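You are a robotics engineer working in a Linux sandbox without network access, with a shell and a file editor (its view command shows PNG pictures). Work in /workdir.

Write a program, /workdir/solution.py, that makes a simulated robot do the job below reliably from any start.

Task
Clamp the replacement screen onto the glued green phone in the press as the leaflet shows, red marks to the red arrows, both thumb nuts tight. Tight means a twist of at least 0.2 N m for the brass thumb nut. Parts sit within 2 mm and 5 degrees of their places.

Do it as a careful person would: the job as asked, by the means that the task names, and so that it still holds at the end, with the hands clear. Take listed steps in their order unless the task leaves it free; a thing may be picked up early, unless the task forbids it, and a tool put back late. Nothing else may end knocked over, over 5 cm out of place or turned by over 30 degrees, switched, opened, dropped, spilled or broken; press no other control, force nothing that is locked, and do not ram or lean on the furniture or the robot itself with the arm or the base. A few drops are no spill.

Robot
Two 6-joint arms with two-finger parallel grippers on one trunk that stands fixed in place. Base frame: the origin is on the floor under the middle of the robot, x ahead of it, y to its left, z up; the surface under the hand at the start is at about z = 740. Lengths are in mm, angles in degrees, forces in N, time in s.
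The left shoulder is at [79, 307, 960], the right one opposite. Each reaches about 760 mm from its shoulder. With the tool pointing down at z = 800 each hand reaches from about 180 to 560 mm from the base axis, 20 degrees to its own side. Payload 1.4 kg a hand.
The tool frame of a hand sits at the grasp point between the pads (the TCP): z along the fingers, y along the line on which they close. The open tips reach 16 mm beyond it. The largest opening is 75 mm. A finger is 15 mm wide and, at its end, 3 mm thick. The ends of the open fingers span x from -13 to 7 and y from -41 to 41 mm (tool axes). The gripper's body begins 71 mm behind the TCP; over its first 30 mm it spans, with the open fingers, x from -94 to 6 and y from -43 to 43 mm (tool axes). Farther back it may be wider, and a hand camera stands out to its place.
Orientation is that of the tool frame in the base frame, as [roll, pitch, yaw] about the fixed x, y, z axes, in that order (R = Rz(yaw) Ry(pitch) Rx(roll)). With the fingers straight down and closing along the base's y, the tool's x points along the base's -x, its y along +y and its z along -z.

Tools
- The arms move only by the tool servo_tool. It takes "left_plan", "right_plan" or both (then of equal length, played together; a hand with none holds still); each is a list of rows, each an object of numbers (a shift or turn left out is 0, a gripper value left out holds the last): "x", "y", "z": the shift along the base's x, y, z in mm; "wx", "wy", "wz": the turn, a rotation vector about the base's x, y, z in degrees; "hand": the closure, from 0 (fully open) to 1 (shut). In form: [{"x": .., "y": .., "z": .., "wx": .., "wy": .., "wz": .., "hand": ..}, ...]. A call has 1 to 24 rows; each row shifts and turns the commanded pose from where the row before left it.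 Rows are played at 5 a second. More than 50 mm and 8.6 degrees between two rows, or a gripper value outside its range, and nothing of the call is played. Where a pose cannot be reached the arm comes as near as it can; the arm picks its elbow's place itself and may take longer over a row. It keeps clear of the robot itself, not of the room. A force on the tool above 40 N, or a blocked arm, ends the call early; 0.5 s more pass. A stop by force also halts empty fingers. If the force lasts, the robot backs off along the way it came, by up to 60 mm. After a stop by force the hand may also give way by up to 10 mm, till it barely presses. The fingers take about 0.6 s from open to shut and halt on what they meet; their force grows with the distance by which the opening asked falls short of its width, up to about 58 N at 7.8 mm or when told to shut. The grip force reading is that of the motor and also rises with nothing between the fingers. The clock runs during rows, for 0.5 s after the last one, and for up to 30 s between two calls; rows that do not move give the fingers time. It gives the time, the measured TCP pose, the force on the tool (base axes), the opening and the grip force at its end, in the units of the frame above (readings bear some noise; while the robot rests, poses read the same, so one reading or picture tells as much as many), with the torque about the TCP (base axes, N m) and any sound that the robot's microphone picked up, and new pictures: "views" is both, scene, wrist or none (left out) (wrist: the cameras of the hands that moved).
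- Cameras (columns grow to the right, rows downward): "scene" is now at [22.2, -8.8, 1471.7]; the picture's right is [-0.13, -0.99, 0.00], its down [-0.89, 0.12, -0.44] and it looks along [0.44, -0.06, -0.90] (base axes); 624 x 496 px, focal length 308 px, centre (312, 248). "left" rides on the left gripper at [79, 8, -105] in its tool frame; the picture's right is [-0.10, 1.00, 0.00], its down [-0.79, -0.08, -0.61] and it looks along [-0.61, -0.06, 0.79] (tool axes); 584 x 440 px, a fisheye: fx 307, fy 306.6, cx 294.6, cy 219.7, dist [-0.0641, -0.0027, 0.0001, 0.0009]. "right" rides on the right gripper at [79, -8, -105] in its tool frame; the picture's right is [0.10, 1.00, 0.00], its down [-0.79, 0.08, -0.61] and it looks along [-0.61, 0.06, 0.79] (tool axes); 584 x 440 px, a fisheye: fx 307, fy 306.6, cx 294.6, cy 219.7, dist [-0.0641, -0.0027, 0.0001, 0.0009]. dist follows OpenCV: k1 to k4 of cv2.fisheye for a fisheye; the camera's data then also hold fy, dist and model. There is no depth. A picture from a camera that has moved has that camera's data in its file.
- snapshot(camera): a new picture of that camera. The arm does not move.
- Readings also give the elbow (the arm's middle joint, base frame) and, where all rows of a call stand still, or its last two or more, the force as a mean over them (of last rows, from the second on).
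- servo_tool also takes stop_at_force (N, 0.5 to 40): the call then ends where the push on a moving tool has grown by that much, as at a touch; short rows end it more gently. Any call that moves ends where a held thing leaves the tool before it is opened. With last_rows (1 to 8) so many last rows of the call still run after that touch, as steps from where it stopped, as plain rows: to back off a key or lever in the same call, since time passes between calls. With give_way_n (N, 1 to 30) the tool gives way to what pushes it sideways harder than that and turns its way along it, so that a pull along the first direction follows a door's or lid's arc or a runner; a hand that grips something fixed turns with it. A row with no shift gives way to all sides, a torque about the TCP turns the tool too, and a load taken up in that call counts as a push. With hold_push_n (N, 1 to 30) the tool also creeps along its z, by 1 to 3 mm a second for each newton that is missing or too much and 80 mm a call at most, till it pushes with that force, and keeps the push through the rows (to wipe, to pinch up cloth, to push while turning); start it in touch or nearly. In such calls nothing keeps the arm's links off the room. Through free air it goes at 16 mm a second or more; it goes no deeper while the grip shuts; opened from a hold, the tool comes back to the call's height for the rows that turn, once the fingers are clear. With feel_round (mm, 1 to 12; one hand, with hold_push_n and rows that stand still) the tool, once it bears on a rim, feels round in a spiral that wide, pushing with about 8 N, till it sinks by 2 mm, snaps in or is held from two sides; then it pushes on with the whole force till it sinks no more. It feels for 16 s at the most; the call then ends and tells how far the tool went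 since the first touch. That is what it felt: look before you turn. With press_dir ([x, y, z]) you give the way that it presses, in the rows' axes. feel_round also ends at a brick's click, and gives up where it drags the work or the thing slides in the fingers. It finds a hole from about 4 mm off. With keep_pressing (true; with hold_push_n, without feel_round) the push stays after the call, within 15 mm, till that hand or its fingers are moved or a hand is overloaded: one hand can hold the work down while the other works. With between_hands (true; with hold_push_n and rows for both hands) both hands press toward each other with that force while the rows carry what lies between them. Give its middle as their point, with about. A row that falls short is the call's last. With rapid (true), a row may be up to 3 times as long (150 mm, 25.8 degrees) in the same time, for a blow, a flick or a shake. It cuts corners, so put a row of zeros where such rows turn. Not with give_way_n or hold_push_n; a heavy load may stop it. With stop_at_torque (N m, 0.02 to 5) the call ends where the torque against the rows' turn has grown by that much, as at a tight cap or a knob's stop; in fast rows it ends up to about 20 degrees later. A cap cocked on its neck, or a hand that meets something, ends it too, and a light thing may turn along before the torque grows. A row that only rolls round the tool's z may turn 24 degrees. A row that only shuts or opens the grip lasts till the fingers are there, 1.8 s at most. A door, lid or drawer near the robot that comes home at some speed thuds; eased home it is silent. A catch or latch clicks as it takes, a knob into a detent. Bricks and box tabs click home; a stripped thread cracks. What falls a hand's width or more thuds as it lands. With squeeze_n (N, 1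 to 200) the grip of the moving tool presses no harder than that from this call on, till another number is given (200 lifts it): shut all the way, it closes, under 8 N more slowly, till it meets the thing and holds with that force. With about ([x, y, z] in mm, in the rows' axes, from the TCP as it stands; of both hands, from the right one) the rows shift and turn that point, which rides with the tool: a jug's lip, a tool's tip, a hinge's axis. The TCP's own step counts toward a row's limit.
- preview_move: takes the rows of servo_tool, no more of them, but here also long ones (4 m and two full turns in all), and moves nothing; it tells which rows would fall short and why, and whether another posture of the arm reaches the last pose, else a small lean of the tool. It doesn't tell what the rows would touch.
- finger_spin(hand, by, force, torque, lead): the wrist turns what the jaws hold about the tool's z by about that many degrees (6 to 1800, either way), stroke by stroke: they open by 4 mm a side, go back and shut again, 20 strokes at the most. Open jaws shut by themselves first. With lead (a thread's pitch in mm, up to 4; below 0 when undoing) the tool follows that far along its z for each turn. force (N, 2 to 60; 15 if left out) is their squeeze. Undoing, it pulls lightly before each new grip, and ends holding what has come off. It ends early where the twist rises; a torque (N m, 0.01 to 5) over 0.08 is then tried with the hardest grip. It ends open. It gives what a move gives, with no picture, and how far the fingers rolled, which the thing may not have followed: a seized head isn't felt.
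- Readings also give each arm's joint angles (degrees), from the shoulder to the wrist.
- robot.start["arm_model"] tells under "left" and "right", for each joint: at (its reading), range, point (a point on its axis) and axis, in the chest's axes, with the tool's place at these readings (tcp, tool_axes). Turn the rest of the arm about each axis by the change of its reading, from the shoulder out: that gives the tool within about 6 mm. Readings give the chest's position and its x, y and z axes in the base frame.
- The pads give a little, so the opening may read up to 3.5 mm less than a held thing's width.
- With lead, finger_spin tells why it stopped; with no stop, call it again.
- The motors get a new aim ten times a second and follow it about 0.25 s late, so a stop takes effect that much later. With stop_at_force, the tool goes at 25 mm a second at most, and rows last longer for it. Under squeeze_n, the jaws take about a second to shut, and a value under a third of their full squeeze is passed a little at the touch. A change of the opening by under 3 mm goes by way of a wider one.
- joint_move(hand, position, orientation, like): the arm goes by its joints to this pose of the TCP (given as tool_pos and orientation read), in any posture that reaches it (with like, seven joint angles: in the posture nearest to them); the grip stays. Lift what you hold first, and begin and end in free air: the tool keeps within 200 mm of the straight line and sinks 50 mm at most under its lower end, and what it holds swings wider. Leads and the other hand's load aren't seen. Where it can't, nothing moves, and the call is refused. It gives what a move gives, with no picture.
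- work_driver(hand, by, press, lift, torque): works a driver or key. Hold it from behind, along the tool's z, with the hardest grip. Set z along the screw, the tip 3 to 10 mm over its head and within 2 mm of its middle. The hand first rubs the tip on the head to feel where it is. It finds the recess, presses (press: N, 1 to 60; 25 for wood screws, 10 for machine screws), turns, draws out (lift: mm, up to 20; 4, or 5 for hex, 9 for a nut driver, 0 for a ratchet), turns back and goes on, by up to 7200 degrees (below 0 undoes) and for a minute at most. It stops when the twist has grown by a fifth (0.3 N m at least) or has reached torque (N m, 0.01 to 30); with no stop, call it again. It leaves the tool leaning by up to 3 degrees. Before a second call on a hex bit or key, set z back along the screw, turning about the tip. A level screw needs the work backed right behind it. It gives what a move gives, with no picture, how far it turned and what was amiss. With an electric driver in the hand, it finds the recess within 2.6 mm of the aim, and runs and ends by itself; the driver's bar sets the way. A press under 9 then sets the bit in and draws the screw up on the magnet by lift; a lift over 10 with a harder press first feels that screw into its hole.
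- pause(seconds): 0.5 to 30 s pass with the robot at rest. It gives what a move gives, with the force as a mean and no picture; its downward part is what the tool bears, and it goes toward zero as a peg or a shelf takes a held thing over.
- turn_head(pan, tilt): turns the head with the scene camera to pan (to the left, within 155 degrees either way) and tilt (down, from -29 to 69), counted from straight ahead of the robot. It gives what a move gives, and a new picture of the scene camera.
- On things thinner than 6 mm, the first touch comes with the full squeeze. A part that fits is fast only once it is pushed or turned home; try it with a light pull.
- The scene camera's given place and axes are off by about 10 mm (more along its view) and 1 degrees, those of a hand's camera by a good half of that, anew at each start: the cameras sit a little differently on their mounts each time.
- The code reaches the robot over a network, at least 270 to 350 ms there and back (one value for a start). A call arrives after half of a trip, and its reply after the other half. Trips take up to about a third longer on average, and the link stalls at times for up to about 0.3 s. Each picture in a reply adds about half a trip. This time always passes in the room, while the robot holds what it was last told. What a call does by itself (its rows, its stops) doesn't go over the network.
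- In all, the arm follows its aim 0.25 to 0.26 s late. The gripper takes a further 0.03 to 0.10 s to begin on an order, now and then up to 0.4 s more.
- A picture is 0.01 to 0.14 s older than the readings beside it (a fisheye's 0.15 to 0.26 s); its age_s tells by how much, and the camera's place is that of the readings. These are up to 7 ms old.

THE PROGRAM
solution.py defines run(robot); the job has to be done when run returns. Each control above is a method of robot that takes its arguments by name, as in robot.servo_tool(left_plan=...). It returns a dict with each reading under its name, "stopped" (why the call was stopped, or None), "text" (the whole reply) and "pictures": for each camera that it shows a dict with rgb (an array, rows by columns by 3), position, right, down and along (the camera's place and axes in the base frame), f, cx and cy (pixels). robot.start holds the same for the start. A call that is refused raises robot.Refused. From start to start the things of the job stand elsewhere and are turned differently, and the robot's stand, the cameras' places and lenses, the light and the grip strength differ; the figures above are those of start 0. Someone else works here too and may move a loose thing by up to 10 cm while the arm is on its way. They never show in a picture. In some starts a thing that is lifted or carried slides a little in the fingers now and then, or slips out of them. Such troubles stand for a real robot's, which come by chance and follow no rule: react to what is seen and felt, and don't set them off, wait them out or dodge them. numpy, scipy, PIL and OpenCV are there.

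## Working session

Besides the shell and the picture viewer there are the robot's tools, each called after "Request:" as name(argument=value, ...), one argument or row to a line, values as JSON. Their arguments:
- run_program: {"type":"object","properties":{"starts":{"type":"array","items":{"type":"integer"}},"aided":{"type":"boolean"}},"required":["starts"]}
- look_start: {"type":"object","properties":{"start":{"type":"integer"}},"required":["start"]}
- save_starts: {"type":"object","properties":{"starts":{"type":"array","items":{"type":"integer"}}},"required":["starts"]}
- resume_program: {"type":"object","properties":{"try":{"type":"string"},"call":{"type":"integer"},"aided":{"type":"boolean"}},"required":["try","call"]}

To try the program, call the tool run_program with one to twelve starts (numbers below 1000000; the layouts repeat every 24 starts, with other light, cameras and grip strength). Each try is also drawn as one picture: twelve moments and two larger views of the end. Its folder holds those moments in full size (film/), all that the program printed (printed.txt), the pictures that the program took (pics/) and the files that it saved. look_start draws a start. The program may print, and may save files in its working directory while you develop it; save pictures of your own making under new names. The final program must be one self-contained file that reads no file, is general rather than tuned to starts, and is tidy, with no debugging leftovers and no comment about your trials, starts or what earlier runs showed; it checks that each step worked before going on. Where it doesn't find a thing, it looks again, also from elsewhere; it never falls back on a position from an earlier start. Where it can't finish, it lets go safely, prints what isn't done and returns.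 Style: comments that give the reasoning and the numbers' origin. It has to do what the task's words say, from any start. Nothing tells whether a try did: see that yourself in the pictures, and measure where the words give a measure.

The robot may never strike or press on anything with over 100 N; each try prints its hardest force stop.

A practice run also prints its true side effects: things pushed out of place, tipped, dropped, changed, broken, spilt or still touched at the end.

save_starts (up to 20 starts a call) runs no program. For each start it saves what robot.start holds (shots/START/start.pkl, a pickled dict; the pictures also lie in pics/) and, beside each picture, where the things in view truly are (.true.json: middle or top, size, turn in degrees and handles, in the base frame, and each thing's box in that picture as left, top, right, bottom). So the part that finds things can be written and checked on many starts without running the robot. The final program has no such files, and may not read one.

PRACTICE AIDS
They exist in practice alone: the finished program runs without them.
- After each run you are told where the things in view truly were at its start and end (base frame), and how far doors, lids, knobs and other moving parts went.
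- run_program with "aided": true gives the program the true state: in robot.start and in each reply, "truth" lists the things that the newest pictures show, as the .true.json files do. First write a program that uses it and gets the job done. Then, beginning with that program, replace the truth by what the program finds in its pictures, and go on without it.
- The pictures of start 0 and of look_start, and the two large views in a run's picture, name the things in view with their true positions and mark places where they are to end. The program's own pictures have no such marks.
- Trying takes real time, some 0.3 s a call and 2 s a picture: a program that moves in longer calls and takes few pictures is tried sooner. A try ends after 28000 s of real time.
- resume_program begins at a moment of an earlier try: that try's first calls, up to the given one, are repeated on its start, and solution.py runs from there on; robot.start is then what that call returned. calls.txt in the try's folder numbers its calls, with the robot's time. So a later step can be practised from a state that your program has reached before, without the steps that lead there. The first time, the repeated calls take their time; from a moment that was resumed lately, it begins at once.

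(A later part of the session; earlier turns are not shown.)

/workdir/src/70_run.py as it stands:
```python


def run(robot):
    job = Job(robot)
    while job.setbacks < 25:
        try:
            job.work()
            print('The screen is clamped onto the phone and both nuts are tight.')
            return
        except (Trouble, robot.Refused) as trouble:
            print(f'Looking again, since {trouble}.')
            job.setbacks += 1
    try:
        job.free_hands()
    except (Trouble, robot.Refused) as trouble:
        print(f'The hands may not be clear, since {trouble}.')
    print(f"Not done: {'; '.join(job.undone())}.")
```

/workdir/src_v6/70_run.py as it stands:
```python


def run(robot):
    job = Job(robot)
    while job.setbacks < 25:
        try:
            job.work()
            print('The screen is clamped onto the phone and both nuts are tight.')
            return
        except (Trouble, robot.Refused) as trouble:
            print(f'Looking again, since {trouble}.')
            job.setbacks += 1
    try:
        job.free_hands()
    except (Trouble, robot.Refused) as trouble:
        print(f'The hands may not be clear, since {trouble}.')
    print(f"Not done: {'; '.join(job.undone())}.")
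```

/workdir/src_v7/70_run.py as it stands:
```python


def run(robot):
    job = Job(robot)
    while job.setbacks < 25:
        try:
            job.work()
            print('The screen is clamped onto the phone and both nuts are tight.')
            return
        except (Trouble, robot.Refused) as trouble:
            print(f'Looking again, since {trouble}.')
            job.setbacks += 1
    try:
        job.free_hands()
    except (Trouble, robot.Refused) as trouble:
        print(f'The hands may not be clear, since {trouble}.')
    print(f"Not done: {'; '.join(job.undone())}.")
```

```bash
cd /workdir && cat src/60_steps.py src/70_run.py | head -c 29000
```

```text
# ---------------------------------------------------------------- the job

# The twist (N m) that a nut must resist beyond the arm's own friction: twice the 0.2 that is asked,
# since that friction scatters by up to 0.1. The hardest grip holds up to about 0.8.
TIGHT = .42


class Job(Bench):
    def __init__(self, robot):
        super().__init__(robot)
        self.friction = {arm: [] for arm in self.arms}      # the twists read while the nuts ran free
        self.tuned = self.clamped = False

    def work(self):
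        """Does whatever is still to do, from a fresh look at the bench."""
        self.free_hands()
        self.orient()
        for shape in PARTS:
            if shape not in self.stack:
                self.lay(shape)
        for arm in (self.right, self.left):
            if arm not in self.on_stud:
                self.put_nut_on(arm)
        if not self.clamped:
            self.clamp()
        self.tidy_up()

    def undone(self):
        steps = [f'the {shape.name} is not in the press' for shape in PARTS if shape not in self.stack]
        steps += [f'the {arm.name} stud has no nut' for arm in self.arms if arm not in self.on_stud]
        return steps + ['the press or a board is not back in its place' if self.clamped else 'the nuts are not tight']

    def free_hands(self):
        """What is still held goes back to where it was taken from."""
        self.play()
        for arm in self.arms:
            if arm.load and arm.grips(arm.load.width):
                self.set_down(arm, arm.taken_at)
            elif arm.load or arm.opening < 70:
                self.let_go(arm)
        self.park(*self.arms)
        self.play()

    def orient(self):
        """Finds the things, and tunes both hands' cameras on their fingers and on the press."""
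        self.survey()
        if not self.tuned:
            for arm in self.arms:
                pictures = Picture(self.robot.start['pictures'][arm.name]), self.picture(arm.name)
                arm.mount = inv(max(map(arm.find_mount, pictures), key=lambda fit: fit.hits).seen)
            self.tuned = True
        for arm in self.arms:
            arm.open_to(75).travel(self.vantage(arm, shift(y=35 * arm.side) @ self.on_stud_pose(arm, -55)))
        for arm in self.arms:
            self.see_press(arm, self.look(arm), 85)

    # -------- the press is drawn to where both arms can work on it, and pushed back at the end

    def on_stud_pose(self, arm, depth, *others):
        stud = self.stud(arm)
        tilt = self.reach_out(arm, depth, stud, *others) + 3
        if tilt == np.inf:
            raise Trouble('the press stands out of reach')
        # Upright hands stay parallel, since their bodies would meet beyond the studs.
        return pinch(stud, depth, arm.bearing(stud) * min(1, tilt / 30), tilt)

    def slide_press(self, goal):
        """Both hands take the press by its studs, or by the nuts on them."""
        move, top = shift(*(goal - self.places[PRESS])[:2, 3]), max([PARTS[shape].top for shape in self.stack], default=0)

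        def tool(arm):
            depth = NUT_DEPTH - self.nut_top(arm) if arm in self.on_stud else min(20, STUD_TOP - top - 3)
            return self.on_stud_pose(arm, depth, move @ self.stud(arm))

        self.homes.setdefault(PRESS, self.places[PRESS])
        self.park(*self.arms)
        self.play()
        for arm in self.arms:
            arm.open_to(50).travel(aloft(tool(arm)))
        tools = {}
        for arm in self.arms:       # each hand goes by its own view of the press
            self.see_press(arm, self.look(arm), 30)
            tools[arm] = tool(arm)
        for arm in self.arms:
            arm.travel(tools[arm]).wait()
        for arm in self.arms:
            self.settle(arm, tools[arm], 2, 2)
        self.shut(200 if self.stack else 35, *self.arms)
        print('studs', [arm.opening for arm in self.arms])  #DEV
        if not all(arm.grips(NUT.width if arm in self.on_stud else 6) for arm in self.arms):
            raise Trouble('a hand has missed its stud')
        self.places[PRESS] = self.drag(self.arms, move) @ self.places[PRESS]
        for arm in self.arms:
            self.see_press(arm, self.look(arm), 15)
        if apart(self.places[PRESS], goal) > 15:
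            raise Trouble('the press has not come along')

    def tidy_up(self):
        """What was drawn near goes back, to within 2 or 3 cm of where it stood."""
        for shape, home in reversed(self.homes.items()):
            away = apart(self.places[shape], home)
            if away > 35:
                move = shift(*(home - self.places[shape])[:2, 3] * (1 - 15 / away))
                self.slide_press(move @ self.places[PRESS]) if shape is PRESS else self.slide_board(shape, move)
        self.park(*self.arms)
        self.play()

    def work_tilt(self, press, margin):
        """The least tilt with which both hands lay parts into a press that stands there, if they
        also reach straight down onto their nuts; else None."""
        studs = {arm: shift(*(press @ inv(self.places[PRESS]) @ self.stud(arm))[:3, 3]) for arm in self.arms}
        if all(arm.reaches(pinch(stud, 0, arm.bearing(stud)), margin=margin) for arm, stud in studs.items()):
            for tilt in (8, 12, 16, 20):
                if all(arm.reaches(pinch(press, 0, 90 - 90 * arm.side, tilt), margin=margin) for arm in self.arms):
                    return tilt

    def draw_press_near(self):
        press = self.places[PRESS]
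        if (self.work_tilt(press, 0 if self.stack else 8) or 99) <= 16:
            return
        boards = [hull_of(board.at(self.places[board]), board.at(self.pull_for(shape) @ self.places[board]))
                  for shape, board in ((SCREEN, GREY_BOARD), (PLATE, BLACK_BOARD))]
        # The table is known to go on as far as the nearest thing on it.
        nearest = min([board[:, 0, 0].min() for board in boards] + [nut[0, 3] for nut in self.nuts])
        options = []
        for x, y in itertools.product(np.arange(max(nearest + 15, 370), 500, 10), range(-100, 101, 10)):
            spot = flat(x, y, PRESS_TOP, yaw_of(self.homes.get(PRESS, press)))
            tilt = self.work_tilt(spot, 12)
            if tilt:
                way = hull_of(PRESS.at(press), *[PRESS.at(shift(y=aside) @ spot) for aside in (-15, 15)])
                overlap = sum(cv2.intersectConvexConvex(way, board)[0] for board in boards)
                options.append((apart(press, spot) + 6 * tilt + overlap / 5, spot))
        if not options:
            raise Trouble('there is no room for the press within reach')
        spot = min(options, key=lambda option: option[0])[1]
        self.clear_way(PRESS.at(press), PRESS.at(spot))
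        self.slide_press(spot)

    # -------- the parts

    def pull_for(self, shape):
        """The shift toward its arm that brings a loose part within reach."""
        where = self.places[shape]
        arm = self.arm_for(self.places[PARTS[shape].board])
        if shape not in self.stack:
            way = (arm.foot - where)[:2, 3] / apart(arm.foot, where)
            for length in range(0, 150, 5):
                if self.grip_on(arm, shape, shift(*way * length) @ where, 12) is not None:
                    return shift(*way * (length + 15 if length else 0))
        return np.eye(4)

    def slide_board(self, board, move):
        """Shifts a board by a rib of its front row, which is free by then."""
        where = self.places[board]
        arm = self.arm_for(where)
        row = min(part.row for part in PARTS.values() if part.board is board)
        rib = min((flat(x, row, RIB_TOP - BOARD_TOP, 90) for x in (-RIB_X, RIB_X)), key=lambda rib: apart(where @ rib, arm.foot))
        tilt = self.reach_out(arm, 5, *[shift(*(place @ rib)[:3, 3]) for place in (where, move @ where)]) + 3
        self.homes.setdefault(board, where)
        self.park(self.other(arm))
        arm.open_to(45).travel(aloft(pinch(where @ rib, 5, 0, tilt)))
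        fit = self.see(arm, self.look(arm), board, where, 30, LYING)
        where = level(arm.camera @ fit.seen, BOARD_TOP)
        tool = pinch(where @ rib, 5.5, 0, tilt)
        self.settle(arm.open_to(30).travel(over(tool, 12)).go(tool, .15).wait(), tool, 3, 1)
        self.shut(45, arm)
        print('rib', arm.opening)  #DEV
        if not arm.grips(RIB_WIDTH):
            raise Trouble(f'the fingers have missed the rib of the {board.name}')
        move, area = self.drag([arm], move), hull_of(board.at(where))
        self.places[board] = where
        self.places = {shape: move @ place if outside(area, place) < 0 else place for shape, place in self.places.items()}
        self.nuts = [move @ nut if nut[2, 3] > TABLE + NUT_HEIGHT and outside(area, nut) < 20 else nut for nut in self.nuts]

    def ribs_of(self, shape):
        """The pose of a part that waits on its ribs."""
        return self.places[PARTS[shape].board] @ shift(0, PARTS[shape].row, RIB_TOP - BOARD_TOP + shape.height)

    def crowding(self, shape, where):
        """By how many mm the ground under the fingers is too high for a grip across a part at this place."""
        fingers = [where @ shift(y=side * (shape.width / 2 + aside)) for aside in (4, 11) for side in (-1, 1)]
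        return max(0, *[self.ground(finger) - finger[2, 3] + min(shape.height - 2, 2) for finger in fingers])

    def pick_part(self, arm, shape, grip):
        """grip: gives the tool pose for a part's pose, or None. Tells whether there was one."""
        where = self.places[shape]
        arm.open_to(75)
        for above, reach in ((60, 45), (14, 10), (0, 0)):
            tool = grip(where)
            if tool is None:
                return False
            if above:
                arm.travel(self.vantage(arm, over(tool, above))) if reach > 10 else arm.go(over(tool, above), .5)
                self.places[shape] = where = self.see_part(arm, self.look(arm), shape, where, reach)
        if self.misses.count(shape) % 2:        # there may be no room beside it for wide open fingers
            self.settle(arm.open_to(shape.width + 7).go(over(tool, 14)).wait(), over(tool, 14), 1, 2)
        self.grasp(arm, tool, shape, where, PARTS[shape].squeeze)
        return True

    def put_back(self, arm, shape):
        """Takes a part that has strayed with whatever grip is in reach, and lays it on its ribs again."""
        spots = [self.ribs_of(shape) @ turn('z', by) for by in (0, 15, -15, 30, -30)]
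        spots = [spot for spot in spots if self.grip_on(arm, shape, spot, 12) is not None] or spots
        options = itertools.product((0, 180), (0, 6, -6, 12, -12), range(0, 41, 8), (0, 5, -5, 10, -10, 15, -15))
        options = sorted(options, key=lambda option: option[0] / 20 + abs(option[1]) + abs(option[2] - 12) / 2 + 3 * abs(option[3]))
        ends = []

        def grip(where):
            favoured = (0, 0, 30, -30, 45, -45, 15)[self.misses.count(shape) % 7]
            along = min(range(-45, 46, 15), key=lambda x: 20 * round(self.crowding(shape, where @ shift(x))) + abs(x - favoured))
            for end, twist, tilt, lean in options:      # the raised finger too must reach down the part's side
                depth = self.depth_on(shape, where) + shape.width / 2 * abs(np.tan(np.radians(lean)))
                hold = pinch(shift(along), depth, 90 - 90 * arm.side + end + twist, tilt, lean)
                ends[:] = [spot @ hold for spot in spots if arm.reaches(spot @ hold)] if arm.reaches(where @ hold) else []
                if ends:
                    return where @ hold

        if not self.pick_part(arm, shape, grip):
            raise Trouble(f'the {shape.name} lies out of reach')
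        self.set_down(arm, ends[0])
        self.places[shape] = level(ends[0] @ arm.held)

    def check_load(self, arm, picture):
        """Close over the phone the screen's dark rim is lost, so it is fitted only if its marks have moved."""
        if arm.load is SCREEN:
            marks = arm.mount @ self.see(arm, picture, SCREEN_MARKS, arm.tool @ arm.held, 6, LYING).seen
            if np.linalg.norm(carry(marks, (-54, 0, 0)) - carry(arm.held, (-54, 0, 0))) < .5:
                return
        self.see_load(arm, picture)

    def seat(self, shape):
        """A part's place in the press's frame. The screen goes where the phone has come to lie."""
        return level(self.stack[PHONE] if shape is SCREEN else np.eye(4), PARTS[shape].top)

    def place_part(self, arm, shape):
        """Lines the held part up by pictures of it and the press, lowers it and lets it go."""
        part, seat = PARTS[shape], self.seat(shape)

        def tool(above):
            return over(self.places[PRESS] @ seat @ inv(arm.held), above)

        def misfit(reach=6):
            picture = self.look(arm)
            self.see_load(arm, picture, 12) if reach > 6 else self.check_load(arm, picture)
            return inv(self.see_press(arm, picture, reach) @ seat) @ arm.tool @ arm.held

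        def on_arc(above):      # from here the shoulder alone lowers the part to where it is to enter
            return arm.true_tool(arm.lowered(arm.solve(tool(entry))[0], entry - above))

        def off(q):
            return to_step(inv(tool(0) @ arm.held) @ arm.true_tool(q) @ arm.held)

        def error(q):
            height = off(q)[2]
            x, y, _, *turns = off(q if shape is SCREEN else arm.lowered(q, height - entry))
            return np.array([x, y, height - hover, *turns]) / (play, play, 1.5, 1.3, 1, play)

        arm.travel(self.vantage(arm, shift(-40) @ tool(part.guide + 20)))       # aside, or the part hides the press
        misfit(30)
        tips = [FINGERTIP + (x, y, 0) for x in (-5.5, 5.5) for y in (-shape.width / 2, shape.width / 2)]
        gap = part.gap + max(0, -carry(inv(arm.held), tips)[:, 2].min() - part.depth)
        entry = part.guide or gap
        hover = entry if shape is SCREEN else entry + 4
        arm.travel(on_arc(hover + 8))
        misfit()
        arm.note_droop()
        arm.go(on_arc(hover), .1)
        for attempt in range(45):
            play = .5 + .01 * attempt       # the brackets leave 0.5 mm, and their edges guide a little
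            seen = misfit()
            print('misfit', to_step(seen), error(arm.joints), arm.force, arm.aim - arm.joints)  #DEV
            if self.nudge(arm, error):
                continue
            if shape is SCREEN:
                break
            # An aim 13 mm beyond a touch presses with about 4 N, enough to slip past an edge.
            arm.sink(off(arm.joints)[2] - entry + (13 if part.guide else 1))
            seen = misfit()
            print('lowered', to_step(seen), shape.at(seen)[:, 2].max(), arm.force)  #DEV
            if shape.at(seen)[:, 2].max() < entry - 1.5 if part.guide else apart(seen, np.eye(4)) < play + .4:
                if part.guide and seen[2, 3] > gap + 2:
                    self.settle(arm.go(tool(gap), .1).wait(), tool(gap), 3, 1.5, 3)
                break
            arm.go(on_arc(hover + 3)).go(on_arc(hover), .05)
        else:
            raise Trouble(f'the {shape.name} could not be lined up')
        self.let_go(arm)

    def inspect(self, arm, shape):
        """Whether a part sits within 2 mm and 5 degrees of its place; only then it counts as in the press."""
        picture, seat = self.look(arm), self.seat(shape)
        self.stack[shape] = seat
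        try:
            press = self.see_press(arm, picture, 10, with_plate=False)
            fit = self.see(arm, picture, *((SCREEN_MARKS, press @ seat, 8, LYING) if shape is SCREEN else (shape, press @ seat, 8)))
        except Trouble:
            return False
        finally:
            del self.stack[shape]
        off = inv(press @ seat) @ arm.camera @ fit.seen
        print('RESULT', shape.name, to_step(off))  #DEV
        if apart(off, np.eye(4)) < 2 and off[2, 3] < 2.5 and max(tilt_of(off), abs(yaw_of(off))) < 5:
            self.stack[shape] = seat @ level(off, 0)
        return shape in self.stack

    def laying(self, shape):
        """The arm that lays a part, and its tilt. The other arm gets out of the way."""
        arm = self.arm_for(self.places[PARTS[shape].board])
        self.park(self.other(arm))
        self.play()
        tools = {tilt: pinch(self.places[PRESS], 0, 90 - 90 * arm.side, tilt) for tilt in (8, 12, 16)}
        return arm, min([tilt for tilt, tool in tools.items() if arm.reaches(tool, margin=8)], default=20)

    def is_seated(self, shape):
        arm, tilt = self.laying(shape)
        arm.open_to(75).travel(aloft(pinch(self.places[PRESS], 0, 90 - 90 * arm.side, tilt)))
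        return self.inspect(arm, shape)

    def lay(self, shape):
        self.draw_press_near()
        board, press = PARTS[shape].board, self.places[PRESS]
        if apart(self.places[shape], press) < 45 and self.is_seated(shape):      # left there by an earlier attempt
            return
        on_press = cv2.intersectConvexConvex(hull_of(shape.at(self.places[shape])), hull_of(PRESS.at(press)))[0]
        if self.stack and (on_press or shape is PLATE and self.setbacks):
            below = list(self.stack)[-1]        # a part that has fallen may have knocked this one aside
            if on_press:
                self.put_back(self.laying(shape)[0], shape)
            if not self.is_seated(below):
                raise Trouble(f'the {below.name} has been shifted')
        arm, tilt = self.laying(shape)

        def grip(where):
            strayed = apart(where, self.ribs_of(shape)) > 25
            if not strayed or (self.crowding(shape, where) < 1 and shape not in self.misses):
                return self.grip_on(arm, shape, where, tilt)

        for _ in range(4):
            if self.pick_part(arm, shape, grip):
                self.place_part(arm, shape)
                if not self.inspect(arm, shape):
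                    raise Trouble(f'the {shape.name} has not settled in its place')
                return
            move = self.pull_for(shape)
            if apart(self.places[shape], self.ribs_of(shape)) > 25 or tilt_of(self.places[shape]) > 3 or not move[:2, 3].any():
                self.put_back(arm, shape)
            else:
                self.clear_way(board.at(self.places[board]), board.at(move @ self.places[board]))
                self.slide_board(board, move)
        raise Trouble(f'the {shape.name} lies out of reach')

    # -------- the nuts

    def tip_nut_over(self, nut):
        """Tells whether a nut stood on its rim; if so, the shut fingers have tipped it onto its hub."""
        arm = self.arm_for(nut)
        self.park(self.other(arm))
        arm.open_to(75).travel(self.vantage(arm, pinch(nut, -60, arm.bearing(nut), self.nut_tilt(arm, nut))))
        picture, plane = self.look(arm), inv(arm.camera) @ nut

        def search(lie):
            return picture.search(nut_silhouette(lie, inv(plane)[:3, 3]), plane, (45, 45), (0,), 1, covers=arm.covers())

        on_rim = shift(-NUT_HEAD / 2, 0, NUT_RADIUS - NUT_HEIGHT) @ turn('y', -90)      # its hub points along x
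        score, seen, yaw = max(((*search(turn('z', yaw) @ on_rim), yaw) for yaw in range(0, 360, 10)), key=lambda hit: hit[0])
        print('rim', picture.n, score, search(np.eye(4))[0], yaw)  #DEV
        if score < max(search(np.eye(4))[0] + .1, .5):
            return False
        ends = [shift(*carry(arm.camera @ seen @ turn('z', yaw), (x, 0, 0))) for x in (-24, 10)]
        start, end = (pinch(place, -5, arm.bearing(place), self.nut_tilt(arm, *ends)) for place in ends)
        self.settle(arm.open_to(0).travel(start).wait(), start, 3, 1.5)
        arm.go(end, .08).rise()
        self.play()
        return True

    def hub_is_up(self, nut):
        """Mirroring brass hides the hub from the camera, so the fingers feel how wide the nut's top is."""
        arm = self.arm_for(nut)
        where, tilt = self.find_nut(arm, over(nut, NUT_HEAD - NUT_HEIGHT))
        for depth in np.arange(-5, 10, 2.5):       # from well above, as heights are some mm off
            tool = pinch(level(where, nut[2, 3]), depth, 0, tilt)
            self.settle(arm.go(tool, .15).wait(), tool, 2, 1)
            self.shut(15, arm)
            width = arm.opening
            print('felt', depth, width)  #DEV
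            arm.open_to(45, 3)
            if width > HUB_RADIUS:
                return width < HUB_RADIUS + NUT_RADIUS
        raise Trouble('the fingers have missed a nut')

    def turn_nut_over(self, nut):
        """Rolls a nut onto its rim and, with a new grip, onto its hub. The hand can tilt by 47 degrees
        one way and 36 the other before it meets the board; the nut falls the rest of each quarter turn."""
        arm = self.arm_for(nut)
        where, _ = self.find_nut(arm, over(nut, NUT_HEAD - NUT_HEIGHT), twists=(-90 * arm.side,))
        heights = NUT_HEAD / 2, NUT_RADIUS, NUT_HEIGHT - NUT_HEAD / 2       # of the head's middle, in turn

        def tool(height, tilt):     # the tool tilts about that middle
            return level(where, BOARD_TOP + height) @ turn('y', 47 - tilt) @ pinch(shift(3), 2.5, 0, 47)

        def roll(height, first, last):
            for tilt in np.linspace(first, last, 15):
                arm.go(tool(height, tilt))

        roll(22, 0, 47)
        for before, after in zip(heights, heights[1:]):
            self.settle(arm.go(tool(before, 47), .1).wait(), tool(before, 47), 2, 1)
            self.shut(50, arm)
            if not arm.grips(NUT.width):
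                raise Trouble('the fingers have missed a nut')
            arm.go(tool(22, 47), .15)
            roll(22, 47, -36)
            self.settle(arm.go(tool(after + 2, -36), .08).wait(), tool(after + 2, -36), 4, 2.5, 1)
            print('rolled', arm.opening, arm.force)  #DEV
            arm.slacken().open_to(45, 3)
            # The fingers stay round a nut that stands on its rim, so that it can't roll off.
            roll(after + 3, -36, 47 if after == NUT_RADIUS else 0)
        arm.rise()
        self.play()

    def right_nut(self, nut):
        """A nut that has fallen may lie any way up. Gives its pose, once it is known to be upright."""
        if self.tip_nut_over(nut):
            raise Trouble('a nut had to be tipped off its rim')
        if self.nut_tilt(self.arm_for(nut), nut) > 9:
            nut = self.shelve_nut(nut)
        if self.hub_is_up(nut):
            self.turn_nut_over(self.shelve_nut(nut))
            raise Trouble('a nut had to be turned over')
        return nut

    def put_nut_on(self, side):
        """Sets a loose nut on the stud on one arm's side."""
        self.draw_press_near()
        stud = self.stud(side)

        def beyond(arm):        # feeling for the stud takes some reach to spare
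            return shift(*carry(stud @ turn('z', arm.bearing(stud)), (10, 0, 0)))

        def easiest(nuts):
            return min(((self.reach_out(arm, NUT_DEPTH, nut, beyond(arm)), arm, nut) for arm in self.arms for nut in nuts),
                       key=lambda way: (way[0], way[1] is not side, apart(way[2], stud)))

        nut = easiest(self.nuts)[2]
        if self.fumbled:
            nut = self.right_nut(nut)
        if easiest([nut])[0] > 25:
            nut = self.shelve_nut(nut)
        arm = easiest([nut])[1]
        self.park(self.other(arm))
        self.pick_nut(arm, nut, self.nut_tilt(arm, nut, beyond(arm)))
        self.slip_nut_on(arm, side)
        picture = self.look(arm)
        self.see_press(arm, picture, 20)
        self.see_nut(arm, picture, over(self.stud(side), NUT_HEIGHT - NUT_SLIDE), 4, NUT_TOP)
        self.on_stud[side] = 0
        self.fumbled -= 1

    def see_stud(self, arm, picture, side):
        """Ties an arm to the place where it sees a stud stand out of the plate."""
        hole = over(self.stud(side), PLATE_TOP - STUD_TOP)
        edge = hole @ turn('z', direction(arm.camera, hole) - 90) @ shift(y=-4)
        seen = arm.camera @ self.see(arm, picture, STUD, edge @ turn('x', 90), 8, UPRIGHT).seen
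        arm.anchor = shift(*-edge[:2, :2] @ on_plane(edge, arm.camera, seen)) @ arm.anchor

    def slip_nut_on(self, arm, side):
        """One camera can't tell a higher nut from a farther one, so the last 3 mm are felt for."""
        def tool(above):
            return self.holding_nut_at(arm, over(self.stud(side), NUT_HEIGHT + above))

        def sunk():
            return (tool(0) - arm.tool)[2, 3]

        def look():
            picture = self.look(arm)
            self.see_load(arm, picture, 8)
            return picture

        # Under a push the soft wrist lets the nut slide outward, so it is set on a little short.
        for aside, short in itertools.product((0, 0, 1, -1), (1.2, .5, 2.5)):
            arm.travel(tool(20))
            self.see_press(arm, look(), 25)
            arm.go(tool(14), .2)
            self.see_stud(arm, look(), side)
            offset = carry(turn('z', arm.bearing(self.stud(side))), (-short, aside, 0))
            self.settle(arm, shift(*offset) @ tool(5), .6, 2)
            self.bear_down(arm)
            print('rest', sunk(), (arm.tool @ arm.held - self.stud(side))[:2, 3], arm.force)  #DEV
            if sunk() < 6:      # it rests on the stud's tip, which tells how high it sits in the fingers
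                if sunk() < 4:
                    arm.held = inv(arm.tool) @ over(arm.tool @ arm.held, sunk())
                self.bear_down(arm, feel_round=12)
            look()
            # It also sinks if its hub slides down beside the stud, but then it is over 9 mm aside.
            beside = on_plane(over(self.stud(side), NUT_HEIGHT - NUT_SLIDE), arm.camera, arm.tool @ arm.held)
            print('hop', sunk(), beside, arm.force)  #DEV
            if sunk() > 6 and np.linalg.norm(beside) < 5.5:
                self.let_go(arm)
            arm.rise()
            self.play()
            self.retake_aims()
            if not arm.load:
                return
        raise Trouble('a nut would not go onto its stud')

    def on_nut(self, arm, yaw):
        """The upright tool pose on the nut of an arm's stud, turned that far from the wrist's middle."""
        return pinch(self.stud(arm), NUT_DEPTH - self.nut_top(arm), arm.bearing(self.stud(arm)) + yaw)

    def go_to_nut(self, arm):
        self.park(self.other(arm))
        self.play()
        nut = over(self.stud(arm), self.nut_top(arm))
        arm.open_to(45).travel(aloft(self.on_nut(arm, 90 - 25 * (self.setbacks % 3))))
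        arm.anchor = shift(*(nut - self.see_nut(arm, self.look(arm), nut, 25, NUT_TOP))[:2, 3]) @ arm.anchor
        arm.travel(self.on_nut(arm, 90))

    def swing(self, arm, end, step):
        """Turns the tool about the stud. The wrist's roll axis is 44 mm off the fingers, so all joints move."""
        start = wrap(yaw_of(arm.true_tool(arm.goal)) - yaw_of(self.on_nut(arm, 0)))
        for yaw in np.linspace(start, end, int(abs(end - start) / step) + 2)[1:]:
            arm.go(self.on_nut(arm, yaw), 3)
        arm.wait()
        self.play(rapid=True)

    def grip_nut(self, arm, squeeze):
        self.swing(arm, 90, 23)
        self.settle(arm, self.on_nut(arm, 90), 2.5, 2.5, 3)
        self.shut(squeeze, arm)
        if not arm.grips(NUT.width):
            raise Trouble('the fingers have missed a nut on its stud')

    def spin_nut(self, arm, turns):
        """Runs a free nut down, half a turn at a time, till it has made so many in all."""
        if self.on_stud[arm] < 360 * turns:
            self.go_to_nut(arm)
        while self.on_stud[arm] < 360 * turns:
            self.grip_nut(arm, 20)
            self.swing(arm, -90, 15.5)
            print('spin', arm.name, arm.torque[2], round((arm.aim - arm.joints)[5], 1), arm.force, arm.opening)  #DEV
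            self.friction[arm].append(arm.torque[2])
            self.on_stud[arm] += 180
            arm.slacken().open_to(45, 2)

    def tighten_nut(self, arm, most):
        """Turns a nut on by so many degrees at most. Gives those it took to be tight, else infinity."""
        self.go_to_nut(arm)
        self.grip_nut(arm, 200)
        turned = twist = 0
        while turned < most and twist < TIGHT:
            # On the plate the twist grows by about 0.01 N m a degree.
            turned = min(most, turned + (6 if turned < 12 or twist > TIGHT / 2 else 12))
            self.swing(arm, 90 - turned, 7)
            twist = arm.torque[2] - np.median(self.friction[arm])
            print(' %d:%.2f/%.1f' % (turned, twist, (arm.aim - arm.joints)[5]), end='')  #DEV
        self.on_stud[arm] += turned
        print(' turns %.2f' % (self.on_stud[arm] / 360), arm.name, arm.force, arm.opening)  #DEV
        arm.slacken().open_to(45, 2)
        return turned if twist >= TIGHT else np.inf

    def clamp(self):
        """The nuts meet the plate after about six turns. They come down by turns, in ever smaller
        steps: one that is far ahead tips the plate, and under such leverage the nuts creep loose."""
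        self.draw_press_near()
        for arm, turns in ((self.left, 4.5), (self.
```

```bash
cd /workdir && sed -n '/def clamp/,$p' src/60_steps.py; cat src/70_run.py; cat src/10_geom.py src/20_things.py
```

```text
    def clamp(self):
        """The nuts meet the plate after about six turns. They come down by turns, in ever smaller
        steps: one that is far ahead tips the plate, and under such leverage the nuts creep loose."""
        self.draw_press_near()
        for arm, turns in ((self.left, 4.5), (self.right, 5), (self.left, 5.5), (self.right, 5.5)):
            self.spin_nut(arm, turns)
        took = {arm: np.inf for arm in self.arms}
        for arm in [self.right, self.left] * 10:
            if took[arm] == np.inf or took[self.other(arm)] < np.inf:       # a tight nut waits for the other
                took[arm] = self.tighten_nut(arm, max(90, 5.9 * 360 - self.on_stud[arm]))
            # Done only when both, after a while on their own, prove to be tight still.
            if max(took.values()) <= 24:        # the pads may slip by one flat of the knurl
                self.clamped = True
                return
        raise Trouble('the nuts do not stay tight')


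def run(robot):
    job = Job(robot)
    while job.setbacks < 25:
        try:
            job.work()
            print('The screen is clamped onto the phone and both nuts are tight.')
            return
        except (Trouble, robot.Refused) as trouble:
            print(f'Looking again, since {trouble}.')
            job.setbacks += 1
    try:
        job.free_hands()
    except (Trouble, robot.Refused) as trouble:
        print(f'The hands may not be clear, since {trouble}.')
    print(f"Not done: {'; '.join(job.undone())}.")
import itertools
from collections import namedtuple

import cv2
import numpy as np
from scipy.spatial.transform import Rotation


class Trouble(Exception):
    """A step did not work out; the text says what was seen or felt."""


# ---------------------------------------------------------------- poses
# A pose is a 4x4 matrix. A "step" is six numbers: a shift (mm) and a rotation vector (degrees).

def pose(place=(0, 0, 0), axes=np.eye(3)):
    m = np.eye(4)
    m[:3, :3], m[:3, 3] = axes, place
    return m


def shift(x=0.0, y=0.0, z=0.0):
    return pose((x, y, z))


def turn(axis, degrees):
    c, s = np.cos(np.radians(degrees)), np.sin(np.radians(degrees))
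    i, j = {'x': (1, 2), 'y': (2, 0), 'z': (0, 1)}[axis]
    m = np.eye(4)
    m[i, i], m[i, j], m[j, i], m[j, j] = c, -s, s, c
    return m


def inv(m):
    return pose(-m[:3, :3].T @ m[:3, 3], m[:3, :3].T)


def carry(m, points):
    return np.asarray(points, float) @ m[:3, :3].T + m[:3, 3]


def from_step(step):
    return pose(step[:3], Rotation.from_rotvec(step[3:], degrees=True).as_matrix())


def to_step(m):
    return np.r_[m[:3, 3], Rotation.from_matrix(m[:3, :3]).as_rotvec(degrees=True)]


def step_map(m):
    """The matrix that rewrites a small step given in frame m as one in m's parent frame."""
    out = np.kron(np.eye(2), m[:3, :3])
    out[:3, 3:] = np.radians(np.cross(m[:3, 3], m[:3, :3].T).T)
    return out


def slopes_of(function, at):
    """The Jacobian, by small differences."""
    return np.array([function(at + step) - function(at) for step in np.eye(len(at)) * .01]).T / .01


def yaw_of(m):
    return np.degrees(np.arctan2(m[1, 0], m[0, 0]))


def tilt_of(m):
    return np.degrees(np.arccos(np.clip(m[2, 2], -1, 1)))


def flat(x, y, z, yaw=0.0):
    return shift(x, y, z) @ turn('z', yaw)


def level(m, height=None):
    """The same pose without its tilt, and at another height if one is given."""
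    return flat(*m[:2, 3], m[2, 3] if height is None else height, yaw_of(m))


def wrap(degrees):
    return (degrees + 180) % 360 - 180


def apart(a, b):
    """Level distance between two poses."""
    return float(np.hypot(*(a[:2, 3] - b[:2, 3])))


def direction(a, b):
    """The yaw that points from one pose to another."""
    x, y = b[:2, 3] - a[:2, 3]
    return np.degrees(np.arctan2(y, x))


def shadow(points, eye):
    """Where the lines of sight to some points pass through the plane z = 0."""
    return eye[:2] + (points - eye)[..., :2] * eye[2] / (eye[2] - points[..., 2:])


def on_plane(plane, camera, thing):
    """Where a thing appears to be, in a plane's x and y."""
    return shadow((inv(plane) @ thing)[:3, 3], (inv(plane) @ camera)[:3, 3])


def hull_of(*clouds):
    """The area, seen from above, that some point clouds span."""
    return cv2.convexHull(np.vstack(clouds)[:, :2].astype('f4'))


def outside(area, place):
    """How far a pose lies outside an area; below 0 within it."""
    return -cv2.pointPolygonTest(area, place[:2, 3].tolist(), True)

# ---------------------------------------------------------------- the things
# Sizes were measured in close pictures. Each thing's frame has its origin in the middle of its
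# top face and x along its length; the red marks and the red arrows are at the -x end.

TABLE = 740.0           # height of the table, as the robot's description gives it
BOARD_TOP = TABLE + 6   # both boards are 6 mm thick ...
RIB_TOP = TABLE + 13    # ... and carry each part on two ribs, 7 mm high
PRESS_TOP = TABLE + 14.5
RIB_X, RIB_WIDTH = 35.5, 8.0
STUD_X, STUD_TOP, PLATE_TOP = 78.0, 36.5, 21.0           # in the press's frame
NUT_HEIGHT, NUT_HEAD, NUT_RADIUS, HUB_RADIUS = 15.0, 9.0, 13.4, 6.0     # a knurled head on a narrower hub

# An outline is looked for in the mix of red, green and blue in which its inside is the brighter.
MIXES = {'light': (.33, .33, .33), 'dark': (-.4, -.4, -.2), 'red': (1, -.5, -.5), 'green': (-.5, 1, -.5),
         'not green': (.5, -1, .5), 'yellow': (.5, .5, -1), 'blue': (-1, 0, 1), 'not blue': (0, -.5, -.5),
         'glass': (-.4, -.4, -.2), 'brass': (.5, .5, -1), 'steel': (1, 0, -1)}
RED, GLASS, BRASS, STEEL = map(list(MIXES).index, ('red', 'glass', 'brass', 'steel'))


def mixed(rgb, mix):
    grey = rgb @ np.array(list(MIXES.values())[mix], 'f4')
    if mix not in (BRASS, STEEL):
        return grey
    # Bare metal mirrors the room, from near black to near white: only its hue is to be trusted.
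    return (np.maximum if mix == BRASS else np.minimum)(grey, 0) * 170 / (rgb.max(-1) + 30)


def box(x0, x1, y0, y1, radius=0.0):
    """Corners of a rectangle, anticlockwise, rounded if a radius is given."""
    r = radius
    middles = [(x1 - r, y1 - r), (x0 + r, y1 - r), (x0 + r, y0 + r), (x1 - r, y0 + r)]
    return np.array([(x + r * np.cos(a), y + r * np.sin(a)) for k, (x, y) in enumerate(middles)
                     for a in np.radians(90 * k + np.linspace(0, 90, 4 if r else 1))])


def circle(x, y, radius, corners=12):
    a = np.linspace(0, 2 * np.pi, corners, endpoint=False)
    return (x, y) + radius / np.cos(np.pi / corners) * np.c_[np.cos(a), np.sin(a)]


def outline(corners, mix, z=0.0, wall=0.0, spacing=3.0):
    """Sample points along a level outline: place, direction, mix, height of the wall below."""
    corners = np.array(corners, float)
    if cv2.contourArea(corners.astype('f4'), True) < 0:
        corners = corners[::-1]
    samples = []
    for a, b in zip(corners, np.roll(corners, -1, 0)):
        length = np.linalg.norm(b - a)
        count = max(1, int(length / spacing))
        for t in (np.arange(count) + .5) / count:
            samples.append([*(a + t * (b - a)), z, *(b - a) / length, 0, list(MIXES).index(mix), wall])
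    return samples


class Shape:
    """What the cameras can see of a thing: its rim, its thickness and its edges."""

    def __init__(self, name, rim, height, samples):
        self.name, self.rim, self.height = name, np.array(rim, float), height
        self.length, self.width = np.ptp(self.rim, axis=0)
        self.samples = samples = np.array(samples, float)
        self.points, self.along = samples[:, :3], samples[:, 3:6]
        self.mix, self.wall = samples[:, 6].astype(int), samples[:, 7]

    def at(self, place):
        """The thing's body, as a point cloud, when it has that pose."""
        top = np.array(outline(self.rim, 'light', spacing=6))[:, :3]
        return carry(place, np.r_[top, top - (0, 0, self.height)])


def press_shape():
    rim = box(-95, 95, -46, 46, 6)
    edges = outline(rim, 'dark', -.7, 14, 6)
    corner = np.array([(34, 37.5), (68, 37.5), (68, 12.5), (63, 12.5), (63, 30.5), (34, 30.5)])
    for side in (-1, 1):
        edges += outline(corner * (1, side), 'light', 4) + outline(corner * (-1, side), 'light', 4)
        edges += outline([(-91, 28.2 * side), (-91, 39.8 * side), (-78.4, 34 * side)], 'red', .1)
    return Shape('press', rim, 15, edges)


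def phone_shape():
    rim = box(-62.2, 61.8, -29.5, 29.5, 7)
    return Shape('phone', rim, 7,
                 outline(rim, 'green', 0, 6) + outline(box(-60.4, 60, -27.7, 27.7, 5), 'not green', -.7)
                 + outline(box(-46.5, -29.4, -22.8, 2.9), 'red', -2.2) + outline(box(-57, -53.3, -7, 7), 'red', -2.2)
                 + outline(box(-24.7, 41.5, -21.8, 21.8), 'dark', -2.2) + outline(box(45.8, 52.4, -7, 7), 'dark', -2.2))


def screen_shapes():
    """The whole screen, and only its red mark, slit and lens, which show on any background."""
    rim = box(-60, 60, -27.5, 27.5, 5)
    marks = (outline(box(-58.1, -49.45, -23.4, -10.7), 'red', spacing=1.5)
             + outline(box(-55, -53.35, -6.4, 6.4), 'light', spacing=1.5)
             + outline(circle(-54.15, 14.75, 1.3), 'light'))
    return Shape('screen', rim, 2, outline(rim, 'glass', 0, 2) + marks), Shape("screen's mark", rim, 2, marks)


def pad_shape():
    rim = box(-58.8, 58.8, -26.8, 26.8, 5)
    return Shape('pad', rim, 6, outline(rim, 'yellow', -.4, 5.2))


def plate_shape():
    half = np.array([(61.3, -26.9), (87.7, -13), (87.7, 13), (61.3, 26.9)])
    rim = np.r_[half, -half]
    holes = [outline(circle(x, 0, 4), 'not blue') for x in (-STUD_X, STUD_X)]
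    return Shape('plate', rim, 8, outline(rim, 'blue', 0, 8) + holes[0] + holes[1])


def nut_shape():
    rim = circle(0, 0, NUT_RADIUS, 36)
    return Shape('nut', rim, NUT_HEIGHT, outline(rim, 'brass', -.4, NUT_HEAD) + outline(circle(0, 0, 3, 8), 'dark'))


def nut_silhouette(lie, eye):
    """How a nut with this pose appears from there, drawn on the plane z = 0."""
    head, hub = (hull_of(shadow(carry(lie, [(x, y, z) for x, y in circle(0, 0, radius, 36) for z in (0, -height)]), eye))
                 for radius, height in ((NUT_RADIUS, NUT_HEAD), (HUB_RADIUS, NUT_HEIGHT)))
    samples = [sample for one, other in ((head, hub), (hub, head)) for sample in outline(one[:, 0], 'brass', spacing=1.5)
               if outside(other, shift(*sample[:2])) > 0]
    return Shape('nut', head[:, 0], NUT_HEIGHT, samples)


def nut_top_shape():
    """Only the hole and the far rim, seen from -x: over the press the near wall mirrors the plate."""
    rim = circle(0, 0, NUT_RADIUS, 36)
    hole = np.array(outline(circle(0, 0, 2.8, 10), 'brass')) * (1, 1, 1, -1, -1, 1, 1, 1)
    return Shape("nut's top", rim, NUT_HEIGHT, [*hole, *(s for s in outline(rim, 'brass', -.4) if s[0] > -3)])


def stud_shape():
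    """A stud as it shows against the plate, on an upright plane (y up) through its hole's near edge."""
    rim = np.r_[[(-3, 9)], circle(0, 3, 2.9)[6:], [(3, 3), (3, 9)]]
    return Shape('stud', rim, 0, [sample for sample in outline(rim, 'steel', spacing=1) if sample[1] < 9])


def board_shape(name, length, width):
    rim = box(-length / 2, length / 2, -width / 2, width / 2, 8)
    return Shape(name, rim, 6, outline(rim, 'dark', -.5, 5, 6))


def finger_shape(opening):
    """The silhouette of both fingers in the tool frame: up the outside, over the tip, down the back."""
    line = np.array([(4.8, 24.9, -67), (7.2, 23.1, -50.1), (7, 7.5, -12.3), (6.9, 2.65, 15.8), (6, 0, 15.3),
                     (-4.4, 0, 15.4), (-16.7, -.1, 1), (-54.8, 2.5, -41)]) + (0, opening / 2, 0)
    samples = []
    for side in (1, -1):
        for a, b, count in zip(line * (1, side, 1), line[1:] * (1, side, 1), (5, 14, 14, 3, 4, 10, 14)):
            for t in np.linspace(0, 1, count + 4)[2:-2]:
                samples.append([*(a + t * (b - a)), *side * (b - a) / np.linalg.norm(b - a),
                                list(MIXES).index('dark'), 0])
    return Shape('fingers', line[:, :2], 0, samples)


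PRESS, STUD, NUT, NUT_TOP = press_shape(), stud_shape(), nut_shape(), nut_top_shape()
PHONE, PAD, PLATE = phone_shape(), pad_shape(), plate_shape()
SCREEN, SCREEN_MARKS = screen_shapes()
GREY_BOARD, BLACK_BOARD = board_shape('grey board', 190, 220), board_shape('black board', 220, 260)
```

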